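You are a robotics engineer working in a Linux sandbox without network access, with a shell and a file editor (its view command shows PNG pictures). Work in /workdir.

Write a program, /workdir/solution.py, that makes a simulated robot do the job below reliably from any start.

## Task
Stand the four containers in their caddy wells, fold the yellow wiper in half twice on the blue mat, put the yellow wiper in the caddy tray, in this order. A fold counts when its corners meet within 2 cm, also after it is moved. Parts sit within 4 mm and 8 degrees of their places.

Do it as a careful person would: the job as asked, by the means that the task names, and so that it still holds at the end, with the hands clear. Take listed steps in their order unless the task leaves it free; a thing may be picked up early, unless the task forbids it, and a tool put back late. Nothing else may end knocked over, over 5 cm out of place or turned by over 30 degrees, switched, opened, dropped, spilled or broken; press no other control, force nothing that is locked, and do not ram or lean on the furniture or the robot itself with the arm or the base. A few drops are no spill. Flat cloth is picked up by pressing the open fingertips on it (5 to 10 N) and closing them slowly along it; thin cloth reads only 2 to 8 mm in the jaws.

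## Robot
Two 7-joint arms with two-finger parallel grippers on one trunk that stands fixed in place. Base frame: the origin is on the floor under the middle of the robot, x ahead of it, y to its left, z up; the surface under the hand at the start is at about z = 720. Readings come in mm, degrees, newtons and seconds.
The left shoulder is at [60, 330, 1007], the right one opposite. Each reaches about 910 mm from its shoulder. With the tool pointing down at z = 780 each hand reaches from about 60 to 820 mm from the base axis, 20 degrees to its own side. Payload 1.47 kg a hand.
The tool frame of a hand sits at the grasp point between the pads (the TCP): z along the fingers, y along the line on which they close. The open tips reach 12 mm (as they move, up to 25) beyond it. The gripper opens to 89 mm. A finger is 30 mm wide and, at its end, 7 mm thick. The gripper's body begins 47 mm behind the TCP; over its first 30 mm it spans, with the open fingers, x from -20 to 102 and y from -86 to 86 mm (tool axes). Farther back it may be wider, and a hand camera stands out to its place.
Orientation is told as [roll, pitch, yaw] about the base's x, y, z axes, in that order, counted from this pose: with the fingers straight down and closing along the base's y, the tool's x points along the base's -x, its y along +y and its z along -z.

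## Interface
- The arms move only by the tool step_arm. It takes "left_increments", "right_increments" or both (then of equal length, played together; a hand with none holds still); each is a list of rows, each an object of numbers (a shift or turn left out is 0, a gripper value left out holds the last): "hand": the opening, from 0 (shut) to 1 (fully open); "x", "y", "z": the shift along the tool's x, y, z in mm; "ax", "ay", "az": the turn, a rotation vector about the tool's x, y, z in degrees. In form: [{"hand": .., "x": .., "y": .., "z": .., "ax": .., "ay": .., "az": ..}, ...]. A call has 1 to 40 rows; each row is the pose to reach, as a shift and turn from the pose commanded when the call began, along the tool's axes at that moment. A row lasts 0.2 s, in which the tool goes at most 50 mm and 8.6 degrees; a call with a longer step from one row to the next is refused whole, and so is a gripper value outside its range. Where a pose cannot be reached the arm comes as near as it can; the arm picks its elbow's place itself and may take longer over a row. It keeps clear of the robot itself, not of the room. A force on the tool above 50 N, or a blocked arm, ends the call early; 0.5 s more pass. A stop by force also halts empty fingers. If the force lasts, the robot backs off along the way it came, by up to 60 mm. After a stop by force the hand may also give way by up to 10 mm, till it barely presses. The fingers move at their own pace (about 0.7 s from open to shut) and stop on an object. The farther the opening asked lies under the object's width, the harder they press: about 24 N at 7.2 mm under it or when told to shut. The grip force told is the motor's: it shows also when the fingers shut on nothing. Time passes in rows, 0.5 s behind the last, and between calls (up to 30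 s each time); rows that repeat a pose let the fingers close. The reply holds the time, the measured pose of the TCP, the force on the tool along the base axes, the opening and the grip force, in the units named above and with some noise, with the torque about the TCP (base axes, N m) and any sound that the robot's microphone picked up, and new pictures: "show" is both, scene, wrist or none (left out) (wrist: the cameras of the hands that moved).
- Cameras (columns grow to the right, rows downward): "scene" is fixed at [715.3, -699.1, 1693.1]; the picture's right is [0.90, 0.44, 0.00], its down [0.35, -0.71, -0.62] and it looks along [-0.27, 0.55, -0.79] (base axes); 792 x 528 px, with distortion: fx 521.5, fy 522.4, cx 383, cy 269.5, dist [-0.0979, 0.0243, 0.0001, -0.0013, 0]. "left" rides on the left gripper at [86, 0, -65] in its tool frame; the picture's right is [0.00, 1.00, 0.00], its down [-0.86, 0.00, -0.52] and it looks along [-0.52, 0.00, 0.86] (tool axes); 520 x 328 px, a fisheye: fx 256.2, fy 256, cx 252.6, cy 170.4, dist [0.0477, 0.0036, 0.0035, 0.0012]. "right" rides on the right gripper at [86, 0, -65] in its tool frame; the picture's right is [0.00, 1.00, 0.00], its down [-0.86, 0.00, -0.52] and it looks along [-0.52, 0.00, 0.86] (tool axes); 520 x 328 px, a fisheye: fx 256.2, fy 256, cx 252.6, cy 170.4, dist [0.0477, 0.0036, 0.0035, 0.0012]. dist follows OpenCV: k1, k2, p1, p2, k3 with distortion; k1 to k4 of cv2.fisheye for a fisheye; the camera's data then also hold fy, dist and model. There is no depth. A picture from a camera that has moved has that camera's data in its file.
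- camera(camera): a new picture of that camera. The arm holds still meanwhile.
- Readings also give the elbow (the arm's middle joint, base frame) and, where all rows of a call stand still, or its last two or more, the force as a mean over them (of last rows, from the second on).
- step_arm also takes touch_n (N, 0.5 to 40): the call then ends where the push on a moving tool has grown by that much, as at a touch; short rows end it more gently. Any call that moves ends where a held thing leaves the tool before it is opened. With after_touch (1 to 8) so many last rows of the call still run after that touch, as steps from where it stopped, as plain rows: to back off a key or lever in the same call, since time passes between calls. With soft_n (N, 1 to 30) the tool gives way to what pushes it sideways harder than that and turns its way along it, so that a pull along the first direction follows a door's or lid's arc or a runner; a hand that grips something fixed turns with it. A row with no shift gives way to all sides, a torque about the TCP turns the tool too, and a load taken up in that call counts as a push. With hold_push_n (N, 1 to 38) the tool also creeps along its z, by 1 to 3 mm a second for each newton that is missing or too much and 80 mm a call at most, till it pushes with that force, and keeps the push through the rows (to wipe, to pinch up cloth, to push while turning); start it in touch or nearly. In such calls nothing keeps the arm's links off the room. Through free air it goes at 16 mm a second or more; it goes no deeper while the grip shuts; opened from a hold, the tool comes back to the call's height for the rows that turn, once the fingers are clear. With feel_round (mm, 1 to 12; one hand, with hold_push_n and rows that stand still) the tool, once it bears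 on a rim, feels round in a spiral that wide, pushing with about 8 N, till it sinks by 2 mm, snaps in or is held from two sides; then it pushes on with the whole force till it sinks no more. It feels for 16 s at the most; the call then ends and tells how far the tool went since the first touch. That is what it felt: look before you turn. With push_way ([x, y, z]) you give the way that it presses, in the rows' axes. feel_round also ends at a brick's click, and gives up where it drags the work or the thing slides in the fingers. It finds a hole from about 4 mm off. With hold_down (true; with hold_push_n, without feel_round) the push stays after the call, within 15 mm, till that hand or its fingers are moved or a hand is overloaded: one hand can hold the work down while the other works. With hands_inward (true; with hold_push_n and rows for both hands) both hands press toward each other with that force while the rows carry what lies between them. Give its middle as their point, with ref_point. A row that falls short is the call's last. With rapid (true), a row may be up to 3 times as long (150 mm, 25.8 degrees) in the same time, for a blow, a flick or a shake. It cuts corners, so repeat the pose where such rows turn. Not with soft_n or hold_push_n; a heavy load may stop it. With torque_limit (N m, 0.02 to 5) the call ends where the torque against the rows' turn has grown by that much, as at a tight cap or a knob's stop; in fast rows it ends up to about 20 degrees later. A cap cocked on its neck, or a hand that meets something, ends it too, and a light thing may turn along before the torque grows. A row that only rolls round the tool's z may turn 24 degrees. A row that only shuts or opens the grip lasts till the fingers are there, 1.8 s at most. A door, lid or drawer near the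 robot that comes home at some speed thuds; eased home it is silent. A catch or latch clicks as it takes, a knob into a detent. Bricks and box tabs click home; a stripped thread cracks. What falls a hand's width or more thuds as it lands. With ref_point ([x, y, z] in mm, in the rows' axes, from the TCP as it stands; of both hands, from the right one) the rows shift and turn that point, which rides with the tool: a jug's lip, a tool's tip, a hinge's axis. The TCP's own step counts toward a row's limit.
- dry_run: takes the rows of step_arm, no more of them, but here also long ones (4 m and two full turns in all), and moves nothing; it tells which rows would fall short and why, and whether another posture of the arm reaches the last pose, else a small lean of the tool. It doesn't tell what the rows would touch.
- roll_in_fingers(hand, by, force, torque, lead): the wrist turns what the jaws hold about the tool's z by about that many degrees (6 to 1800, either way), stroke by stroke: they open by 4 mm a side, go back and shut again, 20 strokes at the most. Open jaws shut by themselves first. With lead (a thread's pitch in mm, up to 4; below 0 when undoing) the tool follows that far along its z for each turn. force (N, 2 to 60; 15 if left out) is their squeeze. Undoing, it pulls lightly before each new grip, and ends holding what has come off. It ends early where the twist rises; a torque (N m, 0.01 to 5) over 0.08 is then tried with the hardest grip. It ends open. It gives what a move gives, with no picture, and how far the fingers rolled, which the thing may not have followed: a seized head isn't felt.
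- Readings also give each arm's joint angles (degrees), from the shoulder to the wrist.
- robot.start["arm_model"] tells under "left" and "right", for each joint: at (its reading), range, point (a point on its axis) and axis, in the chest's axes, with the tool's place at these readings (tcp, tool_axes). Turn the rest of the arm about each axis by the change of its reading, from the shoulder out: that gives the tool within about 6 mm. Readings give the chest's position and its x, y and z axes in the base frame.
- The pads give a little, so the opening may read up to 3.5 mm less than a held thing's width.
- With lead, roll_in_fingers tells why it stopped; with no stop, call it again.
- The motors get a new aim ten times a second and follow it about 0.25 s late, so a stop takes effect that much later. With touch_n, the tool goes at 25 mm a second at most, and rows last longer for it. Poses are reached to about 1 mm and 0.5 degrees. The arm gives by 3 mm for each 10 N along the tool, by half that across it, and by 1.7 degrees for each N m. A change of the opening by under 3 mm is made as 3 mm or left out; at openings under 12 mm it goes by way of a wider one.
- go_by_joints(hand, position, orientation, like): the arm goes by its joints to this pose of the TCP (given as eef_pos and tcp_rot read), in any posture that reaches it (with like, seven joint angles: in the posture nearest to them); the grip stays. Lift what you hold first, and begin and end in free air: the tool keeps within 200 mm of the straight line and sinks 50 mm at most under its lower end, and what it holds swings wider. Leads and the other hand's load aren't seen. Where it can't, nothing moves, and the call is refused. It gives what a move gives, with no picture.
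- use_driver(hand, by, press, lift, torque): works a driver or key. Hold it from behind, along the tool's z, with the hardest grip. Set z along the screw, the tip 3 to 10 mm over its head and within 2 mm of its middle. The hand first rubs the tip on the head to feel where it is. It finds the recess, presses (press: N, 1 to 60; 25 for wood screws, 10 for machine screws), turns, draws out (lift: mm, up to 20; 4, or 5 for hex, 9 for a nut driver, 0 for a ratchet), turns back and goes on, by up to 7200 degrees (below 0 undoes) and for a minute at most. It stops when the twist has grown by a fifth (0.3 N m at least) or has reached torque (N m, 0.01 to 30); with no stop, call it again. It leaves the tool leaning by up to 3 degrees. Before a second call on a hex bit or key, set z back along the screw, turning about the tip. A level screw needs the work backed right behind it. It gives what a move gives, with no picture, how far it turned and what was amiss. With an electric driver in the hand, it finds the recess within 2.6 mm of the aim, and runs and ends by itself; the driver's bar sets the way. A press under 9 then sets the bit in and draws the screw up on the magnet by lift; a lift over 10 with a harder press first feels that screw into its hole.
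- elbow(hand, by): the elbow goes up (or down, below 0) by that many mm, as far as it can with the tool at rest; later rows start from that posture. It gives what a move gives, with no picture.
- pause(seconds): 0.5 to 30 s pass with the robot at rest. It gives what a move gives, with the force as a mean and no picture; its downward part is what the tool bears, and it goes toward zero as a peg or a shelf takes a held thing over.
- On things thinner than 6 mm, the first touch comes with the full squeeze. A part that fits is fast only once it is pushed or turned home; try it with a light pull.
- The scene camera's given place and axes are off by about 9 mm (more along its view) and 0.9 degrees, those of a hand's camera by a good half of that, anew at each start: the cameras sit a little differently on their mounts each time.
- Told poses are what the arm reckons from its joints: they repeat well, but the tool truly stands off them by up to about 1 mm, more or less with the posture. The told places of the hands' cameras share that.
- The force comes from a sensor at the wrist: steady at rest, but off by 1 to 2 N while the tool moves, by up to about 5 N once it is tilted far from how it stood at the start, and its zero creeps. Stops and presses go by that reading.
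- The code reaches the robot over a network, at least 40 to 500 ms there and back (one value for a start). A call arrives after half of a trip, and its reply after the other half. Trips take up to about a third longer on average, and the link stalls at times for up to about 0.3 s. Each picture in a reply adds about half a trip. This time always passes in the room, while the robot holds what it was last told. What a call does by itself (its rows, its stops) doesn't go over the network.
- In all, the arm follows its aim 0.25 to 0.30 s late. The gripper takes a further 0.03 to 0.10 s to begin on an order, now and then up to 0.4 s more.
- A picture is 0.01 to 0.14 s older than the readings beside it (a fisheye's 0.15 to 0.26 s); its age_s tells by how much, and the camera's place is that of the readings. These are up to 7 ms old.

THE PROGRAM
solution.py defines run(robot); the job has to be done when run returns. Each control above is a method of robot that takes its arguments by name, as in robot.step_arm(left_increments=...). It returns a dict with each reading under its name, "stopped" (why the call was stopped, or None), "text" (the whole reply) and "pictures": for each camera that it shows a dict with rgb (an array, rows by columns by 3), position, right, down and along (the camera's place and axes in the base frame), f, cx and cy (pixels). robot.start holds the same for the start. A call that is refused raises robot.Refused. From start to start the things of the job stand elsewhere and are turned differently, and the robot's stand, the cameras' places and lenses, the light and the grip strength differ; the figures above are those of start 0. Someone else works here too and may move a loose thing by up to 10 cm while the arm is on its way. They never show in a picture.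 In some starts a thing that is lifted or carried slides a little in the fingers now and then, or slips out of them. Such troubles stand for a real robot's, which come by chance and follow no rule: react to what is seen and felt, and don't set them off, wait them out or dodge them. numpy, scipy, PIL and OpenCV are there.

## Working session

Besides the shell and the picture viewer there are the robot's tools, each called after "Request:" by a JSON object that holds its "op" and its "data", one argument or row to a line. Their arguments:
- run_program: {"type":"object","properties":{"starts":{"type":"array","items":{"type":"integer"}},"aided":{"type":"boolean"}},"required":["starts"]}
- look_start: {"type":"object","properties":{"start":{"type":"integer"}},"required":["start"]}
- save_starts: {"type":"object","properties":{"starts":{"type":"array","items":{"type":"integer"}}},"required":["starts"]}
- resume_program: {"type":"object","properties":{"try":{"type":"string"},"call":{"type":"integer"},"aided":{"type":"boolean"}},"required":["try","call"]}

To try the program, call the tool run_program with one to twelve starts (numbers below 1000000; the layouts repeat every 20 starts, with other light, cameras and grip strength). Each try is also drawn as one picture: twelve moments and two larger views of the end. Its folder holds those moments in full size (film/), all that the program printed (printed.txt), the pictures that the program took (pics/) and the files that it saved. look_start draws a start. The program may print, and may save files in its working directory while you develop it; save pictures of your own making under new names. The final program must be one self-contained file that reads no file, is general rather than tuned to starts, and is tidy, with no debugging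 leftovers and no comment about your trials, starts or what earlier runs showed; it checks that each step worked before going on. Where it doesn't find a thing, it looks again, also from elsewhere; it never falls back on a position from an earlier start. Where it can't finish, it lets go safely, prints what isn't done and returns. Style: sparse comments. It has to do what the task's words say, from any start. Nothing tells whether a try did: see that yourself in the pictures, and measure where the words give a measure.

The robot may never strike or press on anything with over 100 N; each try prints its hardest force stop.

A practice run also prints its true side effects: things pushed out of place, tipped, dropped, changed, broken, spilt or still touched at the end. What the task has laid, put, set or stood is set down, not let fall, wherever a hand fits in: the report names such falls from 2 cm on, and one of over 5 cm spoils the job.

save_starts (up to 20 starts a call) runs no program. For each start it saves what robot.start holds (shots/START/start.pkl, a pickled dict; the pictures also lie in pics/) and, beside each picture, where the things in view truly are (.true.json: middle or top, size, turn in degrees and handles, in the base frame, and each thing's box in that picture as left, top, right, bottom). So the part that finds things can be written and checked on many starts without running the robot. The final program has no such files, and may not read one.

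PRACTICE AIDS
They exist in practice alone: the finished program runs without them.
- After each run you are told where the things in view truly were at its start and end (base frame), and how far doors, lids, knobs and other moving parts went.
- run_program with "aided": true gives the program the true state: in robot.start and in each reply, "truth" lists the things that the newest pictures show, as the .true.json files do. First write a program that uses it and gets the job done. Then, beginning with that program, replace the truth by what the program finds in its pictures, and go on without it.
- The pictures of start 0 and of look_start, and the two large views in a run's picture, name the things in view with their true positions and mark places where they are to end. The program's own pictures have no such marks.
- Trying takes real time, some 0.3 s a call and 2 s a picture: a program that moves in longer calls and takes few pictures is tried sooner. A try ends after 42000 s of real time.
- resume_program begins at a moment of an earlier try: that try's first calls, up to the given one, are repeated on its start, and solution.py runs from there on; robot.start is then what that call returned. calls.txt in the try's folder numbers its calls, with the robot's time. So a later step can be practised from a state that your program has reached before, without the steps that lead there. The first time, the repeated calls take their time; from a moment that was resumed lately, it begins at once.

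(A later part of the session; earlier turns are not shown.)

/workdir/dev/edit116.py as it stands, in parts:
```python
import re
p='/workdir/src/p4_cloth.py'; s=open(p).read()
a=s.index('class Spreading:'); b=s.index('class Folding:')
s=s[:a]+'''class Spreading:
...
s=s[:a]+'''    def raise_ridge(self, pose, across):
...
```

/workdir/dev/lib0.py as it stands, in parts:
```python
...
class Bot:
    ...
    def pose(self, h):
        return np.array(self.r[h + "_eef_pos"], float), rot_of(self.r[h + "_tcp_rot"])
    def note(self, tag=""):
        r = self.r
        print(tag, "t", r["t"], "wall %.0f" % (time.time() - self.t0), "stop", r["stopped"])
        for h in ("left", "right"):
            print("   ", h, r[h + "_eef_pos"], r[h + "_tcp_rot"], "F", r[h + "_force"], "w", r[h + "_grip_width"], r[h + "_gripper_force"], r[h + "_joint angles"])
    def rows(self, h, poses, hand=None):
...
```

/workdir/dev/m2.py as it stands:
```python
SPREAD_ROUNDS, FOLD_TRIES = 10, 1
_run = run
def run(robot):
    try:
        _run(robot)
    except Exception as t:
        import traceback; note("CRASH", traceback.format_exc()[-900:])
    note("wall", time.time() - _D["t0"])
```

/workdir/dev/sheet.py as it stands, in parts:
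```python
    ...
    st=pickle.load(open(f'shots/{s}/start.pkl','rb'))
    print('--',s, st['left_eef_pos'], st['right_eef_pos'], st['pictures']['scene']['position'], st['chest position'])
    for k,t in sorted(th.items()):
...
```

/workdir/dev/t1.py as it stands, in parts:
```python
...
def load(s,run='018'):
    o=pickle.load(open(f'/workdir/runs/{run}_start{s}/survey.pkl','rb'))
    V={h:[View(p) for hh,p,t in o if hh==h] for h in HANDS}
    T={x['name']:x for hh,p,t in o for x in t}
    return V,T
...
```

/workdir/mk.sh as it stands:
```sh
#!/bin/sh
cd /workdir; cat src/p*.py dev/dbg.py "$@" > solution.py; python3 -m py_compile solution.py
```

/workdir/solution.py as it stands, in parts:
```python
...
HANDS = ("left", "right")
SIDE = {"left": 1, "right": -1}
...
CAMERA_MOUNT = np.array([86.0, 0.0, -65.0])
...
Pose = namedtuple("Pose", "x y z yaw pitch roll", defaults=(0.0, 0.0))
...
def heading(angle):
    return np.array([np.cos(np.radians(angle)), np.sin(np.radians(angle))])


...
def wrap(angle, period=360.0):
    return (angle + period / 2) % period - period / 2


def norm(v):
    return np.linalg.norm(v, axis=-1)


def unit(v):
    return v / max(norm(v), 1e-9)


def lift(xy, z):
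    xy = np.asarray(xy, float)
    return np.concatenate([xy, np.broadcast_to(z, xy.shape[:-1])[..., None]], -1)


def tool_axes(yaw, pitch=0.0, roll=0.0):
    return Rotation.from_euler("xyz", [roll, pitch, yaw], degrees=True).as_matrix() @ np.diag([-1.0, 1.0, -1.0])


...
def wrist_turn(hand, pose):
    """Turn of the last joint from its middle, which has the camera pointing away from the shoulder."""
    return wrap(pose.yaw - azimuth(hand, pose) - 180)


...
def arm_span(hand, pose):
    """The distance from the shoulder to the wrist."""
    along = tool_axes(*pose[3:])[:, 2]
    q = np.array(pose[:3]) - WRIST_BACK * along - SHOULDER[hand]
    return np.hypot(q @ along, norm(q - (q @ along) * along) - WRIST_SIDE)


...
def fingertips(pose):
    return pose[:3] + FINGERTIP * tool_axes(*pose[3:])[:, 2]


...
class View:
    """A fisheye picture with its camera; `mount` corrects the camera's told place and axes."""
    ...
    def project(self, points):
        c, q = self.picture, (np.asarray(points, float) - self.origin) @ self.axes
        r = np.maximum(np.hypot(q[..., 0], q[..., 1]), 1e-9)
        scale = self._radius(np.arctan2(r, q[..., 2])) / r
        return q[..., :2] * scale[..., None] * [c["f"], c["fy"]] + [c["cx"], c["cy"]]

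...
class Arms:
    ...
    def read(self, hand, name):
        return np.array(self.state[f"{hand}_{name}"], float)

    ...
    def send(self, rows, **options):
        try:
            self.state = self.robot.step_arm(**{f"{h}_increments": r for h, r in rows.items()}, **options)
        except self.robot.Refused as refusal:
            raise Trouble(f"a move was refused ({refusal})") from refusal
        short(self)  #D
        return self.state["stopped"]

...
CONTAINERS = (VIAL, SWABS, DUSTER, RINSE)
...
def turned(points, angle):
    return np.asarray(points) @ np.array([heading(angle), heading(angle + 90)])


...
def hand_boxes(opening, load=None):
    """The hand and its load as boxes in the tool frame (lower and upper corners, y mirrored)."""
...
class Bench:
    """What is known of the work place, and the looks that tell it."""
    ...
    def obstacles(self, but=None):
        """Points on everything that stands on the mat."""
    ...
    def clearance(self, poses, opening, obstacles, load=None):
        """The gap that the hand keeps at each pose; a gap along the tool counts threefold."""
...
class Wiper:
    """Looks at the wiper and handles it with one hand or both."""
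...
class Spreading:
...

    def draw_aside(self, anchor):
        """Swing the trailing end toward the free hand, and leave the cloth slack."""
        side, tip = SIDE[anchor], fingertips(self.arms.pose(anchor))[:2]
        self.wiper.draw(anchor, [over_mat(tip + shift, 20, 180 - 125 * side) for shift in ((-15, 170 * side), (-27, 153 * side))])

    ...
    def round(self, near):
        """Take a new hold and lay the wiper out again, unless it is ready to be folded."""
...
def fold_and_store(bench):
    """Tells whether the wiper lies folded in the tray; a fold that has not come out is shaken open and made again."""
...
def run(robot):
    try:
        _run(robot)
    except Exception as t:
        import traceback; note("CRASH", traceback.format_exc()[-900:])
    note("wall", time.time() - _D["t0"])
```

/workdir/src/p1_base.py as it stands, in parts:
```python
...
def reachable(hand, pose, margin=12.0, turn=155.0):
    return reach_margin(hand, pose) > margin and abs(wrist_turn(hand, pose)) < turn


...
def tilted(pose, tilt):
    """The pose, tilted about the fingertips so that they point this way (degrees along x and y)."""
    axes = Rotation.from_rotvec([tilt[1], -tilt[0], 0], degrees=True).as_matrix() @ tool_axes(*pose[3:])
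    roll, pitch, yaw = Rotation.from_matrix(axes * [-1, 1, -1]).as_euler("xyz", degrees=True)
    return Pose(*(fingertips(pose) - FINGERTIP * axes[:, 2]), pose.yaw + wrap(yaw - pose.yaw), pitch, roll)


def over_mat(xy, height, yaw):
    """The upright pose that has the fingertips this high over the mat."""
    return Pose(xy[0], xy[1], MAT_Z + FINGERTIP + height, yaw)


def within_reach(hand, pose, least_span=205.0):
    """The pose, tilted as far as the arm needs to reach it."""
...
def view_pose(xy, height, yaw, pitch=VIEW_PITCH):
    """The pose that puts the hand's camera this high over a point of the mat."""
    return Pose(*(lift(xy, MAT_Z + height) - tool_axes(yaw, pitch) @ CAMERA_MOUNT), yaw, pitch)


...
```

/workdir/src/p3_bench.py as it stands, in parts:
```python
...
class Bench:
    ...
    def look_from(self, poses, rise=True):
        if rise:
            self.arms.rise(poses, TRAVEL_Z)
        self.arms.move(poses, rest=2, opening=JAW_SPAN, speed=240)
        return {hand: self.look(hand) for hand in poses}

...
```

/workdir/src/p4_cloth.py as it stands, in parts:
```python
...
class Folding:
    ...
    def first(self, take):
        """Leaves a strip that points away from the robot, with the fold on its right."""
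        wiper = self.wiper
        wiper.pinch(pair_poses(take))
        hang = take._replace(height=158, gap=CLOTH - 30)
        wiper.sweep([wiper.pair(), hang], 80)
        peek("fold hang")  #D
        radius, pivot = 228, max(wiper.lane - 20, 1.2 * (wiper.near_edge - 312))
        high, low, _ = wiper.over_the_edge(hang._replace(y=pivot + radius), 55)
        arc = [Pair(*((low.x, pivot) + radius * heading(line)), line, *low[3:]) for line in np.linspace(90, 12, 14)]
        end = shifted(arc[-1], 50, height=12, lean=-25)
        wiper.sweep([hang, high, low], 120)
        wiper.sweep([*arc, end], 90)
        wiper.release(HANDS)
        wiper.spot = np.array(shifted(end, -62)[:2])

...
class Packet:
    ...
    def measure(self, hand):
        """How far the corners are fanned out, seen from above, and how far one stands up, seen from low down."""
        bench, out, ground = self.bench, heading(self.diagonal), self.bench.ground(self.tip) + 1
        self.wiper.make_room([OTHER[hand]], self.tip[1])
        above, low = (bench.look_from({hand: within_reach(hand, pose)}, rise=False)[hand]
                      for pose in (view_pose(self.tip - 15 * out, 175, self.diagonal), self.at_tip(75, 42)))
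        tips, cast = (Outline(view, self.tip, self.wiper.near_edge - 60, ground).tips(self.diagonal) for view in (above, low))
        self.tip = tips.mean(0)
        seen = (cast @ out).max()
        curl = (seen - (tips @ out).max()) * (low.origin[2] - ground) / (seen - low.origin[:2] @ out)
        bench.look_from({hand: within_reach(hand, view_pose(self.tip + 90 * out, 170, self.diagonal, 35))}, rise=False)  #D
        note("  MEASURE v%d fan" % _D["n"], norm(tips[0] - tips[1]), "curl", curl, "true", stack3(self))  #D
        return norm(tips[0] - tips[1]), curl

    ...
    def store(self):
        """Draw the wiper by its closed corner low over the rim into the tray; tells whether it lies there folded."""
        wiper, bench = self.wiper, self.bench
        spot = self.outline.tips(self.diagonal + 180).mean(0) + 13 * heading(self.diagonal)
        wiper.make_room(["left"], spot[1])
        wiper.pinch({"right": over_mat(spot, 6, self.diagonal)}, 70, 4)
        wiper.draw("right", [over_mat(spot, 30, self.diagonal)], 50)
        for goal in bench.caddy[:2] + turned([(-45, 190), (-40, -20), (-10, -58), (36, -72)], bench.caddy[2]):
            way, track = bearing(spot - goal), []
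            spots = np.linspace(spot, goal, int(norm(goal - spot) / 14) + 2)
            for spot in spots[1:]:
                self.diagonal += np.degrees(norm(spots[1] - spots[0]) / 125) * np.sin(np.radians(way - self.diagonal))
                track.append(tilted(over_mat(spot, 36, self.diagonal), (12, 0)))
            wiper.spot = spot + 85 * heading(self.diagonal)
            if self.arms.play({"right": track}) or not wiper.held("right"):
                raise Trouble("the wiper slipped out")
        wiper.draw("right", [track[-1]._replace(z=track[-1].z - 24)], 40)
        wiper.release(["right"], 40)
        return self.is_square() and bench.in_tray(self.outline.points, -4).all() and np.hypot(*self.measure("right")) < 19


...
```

```bash
cd /workdir; cat > dev/mock.py <<'E'
import sys,os,pickle,glob
os.makedirs('/tmp/mock_start0',exist_ok=True); os.chdir('/tmp/mock_start0')
exec(open('/workdir/solution.py').read())
PIC=pickle.load(open('/workdir/runs/115_start5/v047_right.pkl','rb'))[0]
def note(*a): print(*[("%.2f" % x if isinstance(x, (float, np.floating)) else x) for x in a])
class Mock:
    class Refused(Exception): pass
    def __init__(s):
        s.p={'left':np.array([380,550,1020.]),'right':np.array([380,-480,1020.])}; s.R={h:tool_axes(180) for h in HANDS}
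        s.w={h:89. for h in HANDS}; s.t=0; s.j={h:0. for h in HANDS}; s.poly=None; s.start=s.reply()
    def pose(s,h):
        r,p,y=Rotation.from_matrix(s.R[h]*[-1,1,-1]).as_euler('xyz',degrees=True); return Pose(*s.p[h],y,p,r)
    def reply(s):
        d=dict(t=s.t,stopped=None,text='')
        for h in HANDS:
            q=s.pose(h); gap=norm(s.p['left']-s.p['right'])
            d.update({h+'_eef_pos':s.p[h].copy(),h+'_tcp_rot':[q.roll,q.pitch,q.yaw],h+'_grip_width':s.w[h],h+'_gripper_force':20,h+'_force':[0,-SIDE[h]*2*(gap>268),0],h+'_joint angles':[0]*6+[SIDE[h]*s.j[h]],h+'_elbow':[0,0,0]})
        return d
    def step_arm(s,**k):
        base={h:(s.p[h].copy(),s.R[h].copy()) for h in HANDS}; warn=set()
        n=max(len(k.get(h+'_increments',[])) for h in HANDS)
        for i in range(n):
            for h in HANDS:
                if h+'_increments' not in k: continue
                r=k[h+'_increments'][i]; p,R=base[h]
                s.p[h]=p+R@[r.get(a,0) for a in 'xyz']; s.R[h]=R@Rotation.from_rotvec([r.get('a'+a,0) for a in 'xyz'],degrees=True).as_matrix()
                if 'hand' in r: s.w[h]=max(r['hand']*89,4.0)
                q=s.pose(h); s.j[h]+=wrap(wrist_turn(h,q)-s.j[h])
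                if not 168<arm_span(h,q)<649: warn.add((h,'span',int(arm_span(h,q))//10*10))
                if abs(s.j[h])>160: warn.add((h,'wrist',int(s.j[h])//10*10))
                if q.x<235 and abs(q.y)<120 and q.z<1100 : warn.add((h,'body',int(q.x)//20*20))
                g=B.clearance([q],44,B.obstacles())[0]
                if g<6: warn.add((h,'gap',int(g)))
            L,Rr=s.pose('left'),s.pose('right')
            pts=np.concatenate([np.array(list(itertools.product(np.linspace(lo[0],hi[0],5),np.linspace(-hi[1],hi[1],5),np.linspace(lo[2],hi[2],5)))) for lo,hi in hand_boxes(10)])@s.R['left'].T+s.p['left']
            m=B.middle; B.middle=2000; g=B.clearance([Rr],10,pts)[0]; B.middle=m
            if g<8: warn.add(('hands',int(g)))
        if warn: print('     WARN',sorted(warn,key=str),[np.round(s.pose(h)).astype(int).tolist() for h in HANDS],[f.name for f in __import__('traceback').extract_stack()[-7:-3]])
        s.t+=0.2*n+0.7
        return s.reply()
    def go_by_joints(s,hand,position,orientation,like):
        s.p[hand]=np.array(position); s.R[hand]=tool_axes(180); return s.reply()
    def camera(s,camera):
        R=s.R[camera]; pic=dict(PIC,position=s.p[camera]+R@CAMERA_MOUNT,right=R@[0,1,0],down=R@unit(np.array([-.86,0,-.52])),along=R@unit(np.array([-.52,0,.86])))
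        v=View(pic); poly=np.array(s.poly(),float)
        pts=np.concatenate([np.linspace(a,b,30) for a,b in zip(poly,np.roll(poly,-1,0))])
        im=np.zeros((328,520,3),np.uint8); im[:]=(85,125,170)
        cv2.fillPoly(im,[(v.project(lift(pts,722))*16).astype(np.int32)],(200,170,40),cv2.LINE_AA,4)
        return dict(pictures={camera:dict(pic,rgb=im)})
def box(c,a,hx,hy): return np.array(c)+turned([(-hx,-hy),(hx,-hy),(hx,hy),(-hx,hy)],a)
for mx,my in eval(sys.argv[1]):
    print('=====',mx,my)
    M=Mock(); B=Bench(M); B.middle=mx; B.caddy=np.array([mx-60,my-310,0.]); B.seated=set(CONTAINERS); B.heap=np.array([[mx-30.,my]])
    st=dict(n=0,poly=box((mx-30,my),30,80,90))
    M.poly=lambda: st['poly']
    def wrapf(cls,name,after):
        f=cls.__dict__.get('_o'+name) or getattr(cls,name); setattr(cls,'_o'+name,f)
        def g(self,*a):
            r=f(self,*a); after(self,r,*a); return r
        setattr(cls,name,g)
    def a1(self,r,anchor):
        tip=fingertips(self.arms.pose(anchor))[:2]; s=SIDE[anchor]; c=tip+285*heading(180+50*s)
        st['poly']=[tip,c,c+200*heading(180+140*s)]
    def a2(self,end,*a):
        st['n']+=1
        st['poly']=box((end.x-135,end.y),3,146,146) if st['n']>=int(sys.argv[2]) else box((end.x-100,end.y),20,80,120)
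    wrapf(Spreading,'draw_aside',a1); wrapf(Spreading,'lay',a2)
    wrapf(Folding,'first',lambda self,r,*a: st.update(poly=box(self.wiper.spot,12,147,72)))
    wrapf(Folding,'second',lambda self,r,*a: st.update(poly=box(self.wiper.spot,0,73,73)))
    f=Wiper.__dict__.get('_od') or Wiper.draw; Wiper._od=f
    def dr(self,hand,poses,speed=80.):
        f(self,hand,poses,speed)
        if speed==40: st.update(poly=box(B.caddy[:2],-20,73,73))
    Wiper.draw=dr
    print(fold_and_store(B), M.t)
E
python3 dev/mock.py "[(430,70),(430,-130),(630,-30)]" 3 2>&1 | cut -c1-260
```

```text
===== 430 70
ROUND 0 t 0 {}
  press {'left': (4.0, 752.0)}
ROUND 1 t 32.30 {'left': 0.0}
  HOLD right [338.9 209.6] -174.74 1.38 span 272.89 true None
  press {'right': (4.0, 752.0)}
  stretch 269.89 2.00 0.00
ROUND 2 t 69.30 {'right': np.float64(1.3849692963718168)}
  HOLD left [339.  219.8] 174.91 1.38 span 272.88 true None
  press {'left': (4.0, 752.0)}
  stretch 269.88 2.00 0.00
     WARN [('right', 'body', 180), ('right', 'body', 200), ('right', 'body', 220)] [[550, 278, 764, 130, 0, 0], [550, 15, 764, -90, 0, 0]] ['round', 'g', 'lay', 'sweep']
  midline? 293.36 [293.2 292.5] [415.3 146.2  93.1 265.2   8.  180.  180.    0.    0. ]
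     WARN [('left', 'gap', 4)] [[574, 302, 756, 130, 0, 0], [315, 38, 1031, 180, 19, 0]] ['run', 'round', 'put_down', 'move']
     WARN [('left', 'gap', 4)] [[574, 302, 756, 130, 0, 0], [315, 38, 1031, 180, 19, 0]] ['run', 'round', 'put_down', 'release']
ROUND 3 t 105.10 {}
  midline? 293.35 [293.3 292.8] [416.7 146.6  92.7 265.3   8.  180.  180.    0.    0. ]
FLAT 108.70
  press {'left': (4.0, 752.0), 'right': (4.0, 752.0)}
  rect [400.5 138.9] 12.02 [295. 145.]
  press {'right': (4.0, 752.0)}
  press {'left': (4.0, 752.0)}
     WARN [('hands', 5), ('hands', 6), ('right', 'body', 180), ('right', 'body', 200), ('right', 'body', 220), ('right', 'wrist', -160), ('right', 'wrist', -170)] [[322, 206, 755, -89, -5, -30], [322, 94, 755, 89, -5, 30]] ['fold_and_store', 'g', 'second', 'sw
  rect [344.9  66.1] -0.06 [147.5 147.5]
  PACKET size [147.5 147.5] diagonal 134.94 true None
     WARN [('left', 'span', 100), ('left', 'span', 150)] [[196, 217, 792, 136, 0, 3], [400, -212, 980, 180, 0, 0]] ['tidy', 'measure', 'look_from', 'move']
  MEASURE v14 fan 0.97 curl -0.69 true None
     WARN [('left', 'span', 130)] [[198, 214, 900, 136, -9, 4], [400, -212, 980, 180, 0, 0]] ['look', 'make_room', 'rise', 'move']
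  rect [345.6  65.4] 0.04 [145.5 147. ]
  PACKET size [145.5 147. ] diagonal 135.04 true None
  press {'right': (4.0, 750.0)}
     WARN [('right', 'span', 150), ('right', 'span', 160)] [[400, 416, 980, 136, 0, 0], [325, -260, 779, 91, 0, -12]] ['<module>', 'fold_and_store', 'store']
     WARN [('right', 'span', 150), ('right', 'span', 160)] [[400, 416, 980, 136, 0, 0], [355, -298, 779, 103, 3, -12]] ['<module>', 'fold_and_store', 'store']
  rect [ 369.9 -239.9] -19.72 [145.5 146. ]
  PACKET size [145.5 146. ] diagonal 115.28 true None
  MEASURE v19 fan 2.73 curl -1.52 true None
True 236.30000000000015
===== 430 -130
ROUND 0 t 0 {}
  press {'right': (4.0, 752.0)}
     WARN [('right', 'body', 180), ('right', 'body', 200), ('right', 'body', 220)] [[380, 550, 1020, 180, 0, 0], [550, 55, 764, -90, 0, 0]] ['round', 'g', 'lay', 'sweep']
ROUND 1 t 30.00 {'right': 0.0}
  HOLD left [339.  120.1] 174.91 1.38 span 272.88 true None
  press {'left': (4.0, 752.0)}
  stretch 269.88 2.00 0.00
     WARN [('right', 'body', 180), ('right', 'body', 200), ('right', 'body', 220)] [[550, 178, 764, 130, 0, 0], [550, -85, 764, -90, 0, 0]] ['round', 'g', 'lay', 'sweep']
ROUND 2 t 65.80 {'left': np.float64(1.3785393755453863)}
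  HOLD right [338.9 112.8] -174.74 1.38 span 272.89 true None
  press {'right': (4.0, 752.0)}
  stretch 269.89 2.00 0.00
     WARN [('right', 'body', 180), ('right', 'body', 200), ('right', 'body', 220)] [[550, 318, 764, 90, 0, 0], [550, 55, 764, -130, 0, 0]] ['round', 'g', 'lay', 'sweep']
  midline? 292.87 [293.4 293.4] [415.4 186.5  93.  265.4   8.  180.  180.    0.    0. ]
     WARN [('right', 'gap', 4)] [[315, 295, 1031, -180, 19, 0], [574, 31, 756, -130, 0, 0]] ['run', 'round', 'put_down', 'move']
     WARN [('right', 'gap', 4)] [[315, 295, 1031, -180, 19, 0], [574, 31, 756, -130, 0, 0]] ['run', 'round', 'put_down', 'release']
ROUND 3 t 101.80 {}
  midline? 293.35 [293.3 292.8] [416.7 186.9  92.7 265.3   8.  180.  180.    0.    0. ]
FLAT 106.20
  press {'left': (4.0, 752.0), 'right': (4.0, 752.0)}
     WARN [('right', 'body', 180), ('right', 'body', 200)] [[193, 341, 795, -90, -1, -33], [189, 75, 797, -90, 0, -22]] ['fold_and_store', 'g', 'first', 'sweep']
     WARN [('right', 'body', 180), ('right', 'body', 200), ('right', 'body', 220)] [[546, -4, 754, -168, 0, -25], [285, -59, 754, -168, 0, -25]] ['fold_and_store', 'g', 'first', 'sweep']
  rect [400.5  39.2] 12.02 [295. 145.]
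  press {'right': (4.0, 752.0)}
  press {'left': (4.0, 752.0)}
     WARN [('left', 'body', 180), ('left', 'body', 200), ('left', 'body', 220), ('right', 'body', 180), ('right', 'body', 200), ('right', 'body', 220)] [[322, 106, 755, -89, -5, -30], [322, -6, 755, 89, -5, 30]] ['fold_and_store', 'g', 'second', 'sweep']
     WARN [('left', 'body', 220)] [[234, 115, 756, -90, -3, -2], [322, -6, 755, 89, -5, 30]] ['second', 'uncurl', 'go', 'move']
     WARN [('left', 'body', 200), ('left', 'body', 220)] [[206, 115, 756, -90, -3, -2], [322, -6, 755, 89, -5, 30]] ['second', 'uncurl', 'go', 'move']
     WARN [('left', 'body', 200)] [[205, 115, 724, -90, -3, -2], [322, -6, 755, 89, -5, 30]] ['second', 'uncurl', 'go', 'move']
     WARN [('left', 'body', 200)] [[205, 30, 724, -90, -3, -2], [412, -91, 755, 89, -5, 30]] ['second', 'uncurl', 'go', 'move']
     WARN [('left', 'body', 200)] [[205, 30, 724, -90, -3, -2], [412, -91, 755, 89, -5, 30]] ['g', 'second', 'uncurl', 'release']
     WARN [('left', 'body', 200)] [[205, 30, 900, -90, -3, -2], [412, -91, 900, 89, -5, 30]] ['uncurl', 'release', 'rise', 'move']
     WARN [('left', 'body', 220)] [[400, 316, 980, -90, 0, 0], [412, -91, 900, 89, -5, 30]] ['is_square', 'look', 'make_room', 'move']
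  rect [344.9 -33.6] -0.06 [147.5 147.5]
  PACKET size [147.5 147.5] diagonal 134.94 true None
     WARN [('left', 'body', 180), ('left', 'body', 220)] [[194, 113, 792, 133, 1, -8], [400, -311, 980, 180, 0, 0]] ['tidy', 'measure', 'look_from', 'move']
  MEASURE v33 fan 1.86 curl 0.61 true None
     WARN [('left', 'body', 180)] [[194, 113, 900, 133, 1, -8], [400, -311, 980, 180, 0, 0]] ['look', 'make_room', 'rise', 'move']
  rect [345.6 -34.3] 0.04 [145.5 147. ]
  PACKET size [145.5 147. ] diagonal 135.04 true None
  press {'right': (4.0, 750.0)}
     WARN [('right', 'span', 140), ('right', 'span', 150)] [[400, 316, 980, 133, 0, 0], [320, -250, 779, 82, -2, -12]] ['<module>', 'fold_and_store', 'store']
     WARN [('right', 'span', 130), ('right', 'span', 140), ('right', 'span', 150), ('right', 'span', 160)] [[400, 316, 980, 133, 0, 0], [325, -460, 779, 90, 0, -12]] ['<module>', 'fold_and_store', 'store']
  rect [ 370. -440.] -19.64 [146. 146.]
  PACKET size [146. 146.] diagonal 115.36 true None
     WARN [('right', 'span', 160)] [[400, 316, 980, 133, 0, 0], [276, -236, 787, 117, 35, 4]] ['store', 'measure', 'look_from', 'move']
  MEASURE v38 fan 1.90 curl -2.49 true None
True 233.60000000000014
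===== 630 -30
ROUND 0 t 0 {}
  press {'left': (4.0, 752.0)}
ROUND 1 t 31.10 {'left': 0.0}
  HOLD right [513.7 110. ] -174.81 1.39 span 272.95 true None
  press {'right': (4.0, 752.0)}
  stretch 269.95 2.00 0.00
ROUND 2 t 67.10 {'right': np.float64(1.3854698301796753)}
  HOLD left [513.6 120. ] 174.98 1.39 span 273.03 true None
  press {'left': (4.0, 752.0)}
  stretch 270.03 2.00 0.00
  midline? 292.92 [293.3 292.8] [591.   46.5  92.9 265.3   8.  180.  180.    0.    0. ]
ROUND 3 t 102.10 {}
  midline? 293.35 [293.3 292.8] [591.7  47.   92.7 265.3   8.  180.  180.    0.    0. ]
FLAT 106.30
  press {'left': (4.0, 752.0), 'right': (4.0, 752.0)}
  rect [600.5 194.8] 12.02 [295. 145.]
TROUBLE the first fold is uneven 136.60
  DUMP  None ['']
     left [ 540.4  194.7 1030.5  180.    19.    -0. ] [ 0.   0.   0.   0.   0.   0.  15.7] [0. 0. 0.] 89.00
     right [ 400.  -155.3  980.   192.    -0.     0. ] [ 0.   0.   0.   0.   0.   0.  15.2] [0. 0. 0.] 22.00
Trying again, since the first fold is uneven.
False 140.00000000000006
```

```bash
cd /workdir; python3 - <<'E'
p='/workdir/src/p4_cloth.py'; s=open(p).read()
s=s.replace("1.2 * (wiper.near_edge - 312))","wiper.near_edge - 320)")
s=s.replace("track.append(tilted(over_mat(spot, 36, self.diagonal), (12, 0)))",'track.append(within_reach("right", tilted(over_mat(spot, 36, self.diagonal), (12, 0)), 180))')
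s=s.replace("        bench.look_from({hand: within_reach(hand, view_pose(self.tip + 90 * out, 170, self.diagonal, 35))}, rise=False)  #D",
"        if reachable(hand, view_pose(self.tip + 90 * out, 170, self.diagonal, 35)) and self.tip[0] > 310: bench.look_from({hand: view_pose(self.tip + 90 * out, 170, self.diagonal, 35)}, rise=False)  #D")
open(p,'w').write(s)
E
sed -i "s/if q.x<235 and abs(q.y)<120/if q.x<178 and abs(q.y)<120/" dev/mock.py; ./mk.sh dev/m2.py; python3 dev/mock.py "[(430,70),(430,-130),(630,-30),(580,-80),(480,70),(530,-130),(480,20),(430,20)]" 4 2>&1 | grep -E "====|WARN|TROUBLE|True|False|Error|Traceback" | cut -c1-230
```

```text
===== 430 70
     WARN [('right', 'gap', 4)] [[315, 395, 1031, 180, 19, 0], [574, 131, 756, -130, 0, 0]] ['run', 'round', 'put_down', 'move']
     WARN [('right', 'gap', 4)] [[315, 395, 1031, 180, 19, 0], [574, 131, 756, -130, 0, 0]] ['run', 'round', 'put_down', 'release']
     WARN [('hands', 5), ('hands', 6), ('right', 'wrist', -160), ('right', 'wrist', -170)] [[322, 206, 755, -89, -5, -30], [322, 94, 755, 89, -5, 30]] ['fold_and_store', 'g', 'second', 'sweep']
True 268.00000000000006
===== 430 -130
     WARN [('left', 'gap', 4)] [[574, 202, 756, 130, 0, 0], [315, -62, 1031, 180, 19, 0]] ['run', 'round', 'put_down', 'move']
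     WARN [('left', 'gap', 4)] [[574, 202, 756, 130, 0, 0], [315, -62, 1031, 180, 19, 0]] ['run', 'round', 'put_down', 'release']
     WARN [('right', 'span', 150), ('right', 'span', 160)] [[400, 316, 980, 135, 0, 0], [275, -236, 787, 115, 35, 0]] ['store', 'measure', 'look_from', 'move']
True 267.50000000000017
===== 630 -30
True 266.90000000000015
===== 580 -80
     WARN [('left', 'gap', 4)] [[724, 202, 756, 130, 0, 0], [465, -62, 1031, 180, 19, 0]] ['run', 'round', 'put_down', 'move']
     WARN [('left', 'gap', 4)] [[724, 202, 756, 130, 0, 0], [465, -62, 1031, 180, 19, 0]] ['run', 'round', 'put_down', 'release']
True 265.70000000000016
===== 480 70
True 267.6000000000001
===== 530 -130
     WARN [('left', 'gap', 4)] [[674, 202, 756, 130, 0, 0], [415, -62, 1031, -180, 19, 0]] ['run', 'round', 'put_down', 'move']
     WARN [('left', 'gap', 4)] [[674, 202, 756, 130, 0, 0], [415, -62, 1031, -180, 19, 0]] ['run', 'round', 'put_down', 'release']
True 266.1000000000002
===== 480 20
     WARN [('right', 'gap', 4)] [[365, 345, 1031, 180, 19, 0], [624, 81, 756, -130, 0, 0]] ['run', 'round', 'put_down', 'move']
     WARN [('right', 'gap', 4)] [[365, 345, 1031, 180, 19, 0], [624, 81, 756, -130, 0, 0]] ['run', 'round', 'put_down', 'release']
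True 267.6000000000001
===== 430 20
     WARN [('right', 'gap', 4)] [[315, 345, 1031, 180, 19, 0], [574, 81, 756, -130, 0, 0]] ['run', 'round', 'put_down', 'move']
     WARN [('right', 'gap', 4)] [[315, 345, 1031, 180, 19, 0], [574, 81, 756, -130, 0, 0]] ['run', 'round', 'put_down', 'release']
     WARN [('right', 'wrist', -160), ('right', 'wrist', -170)] [[322, 156, 755, -89, -5, -30], [322, 44, 755, 89, -5, 30]] ['fold_and_store', 'g', 'second', 'sweep']
True 268.4000000000001
```

```bash
cd /workdir && ls && wc -l src/*.py solution.py && cat mk.sh && cat dev/m2.py && ls runs | tail -15
```

```text
__pycache__
dev
mk.sh
pics
runs
shots
solution.py
src
start0
   272 src/p1_base.py
   379 src/p2_vision.py
   533 src/p3_bench.py
   619 src/p4_cloth.py
  1913 solution.py
  3716 total
#!/bin/sh
cd /workdir; cat src/p*.py dev/dbg.py "$@" > solution.py; python3 -m py_compile solution.py
SPREAD_ROUNDS, FOLD_TRIES = 10, 1
_run = run
def run(robot):
    try:
        _run(robot)
    except Exception as t:
        import traceback; note("CRASH", traceback.format_exc()[-900:])
    note("wall", time.time() - _D["t0"])
112_start9
113_start7
114_start7
115_start0
115_start1
115_start12
115_start13
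115_start14
115_start19
115_start2
115_start3
115_start5
115_start7
115_start8
115_start9
```

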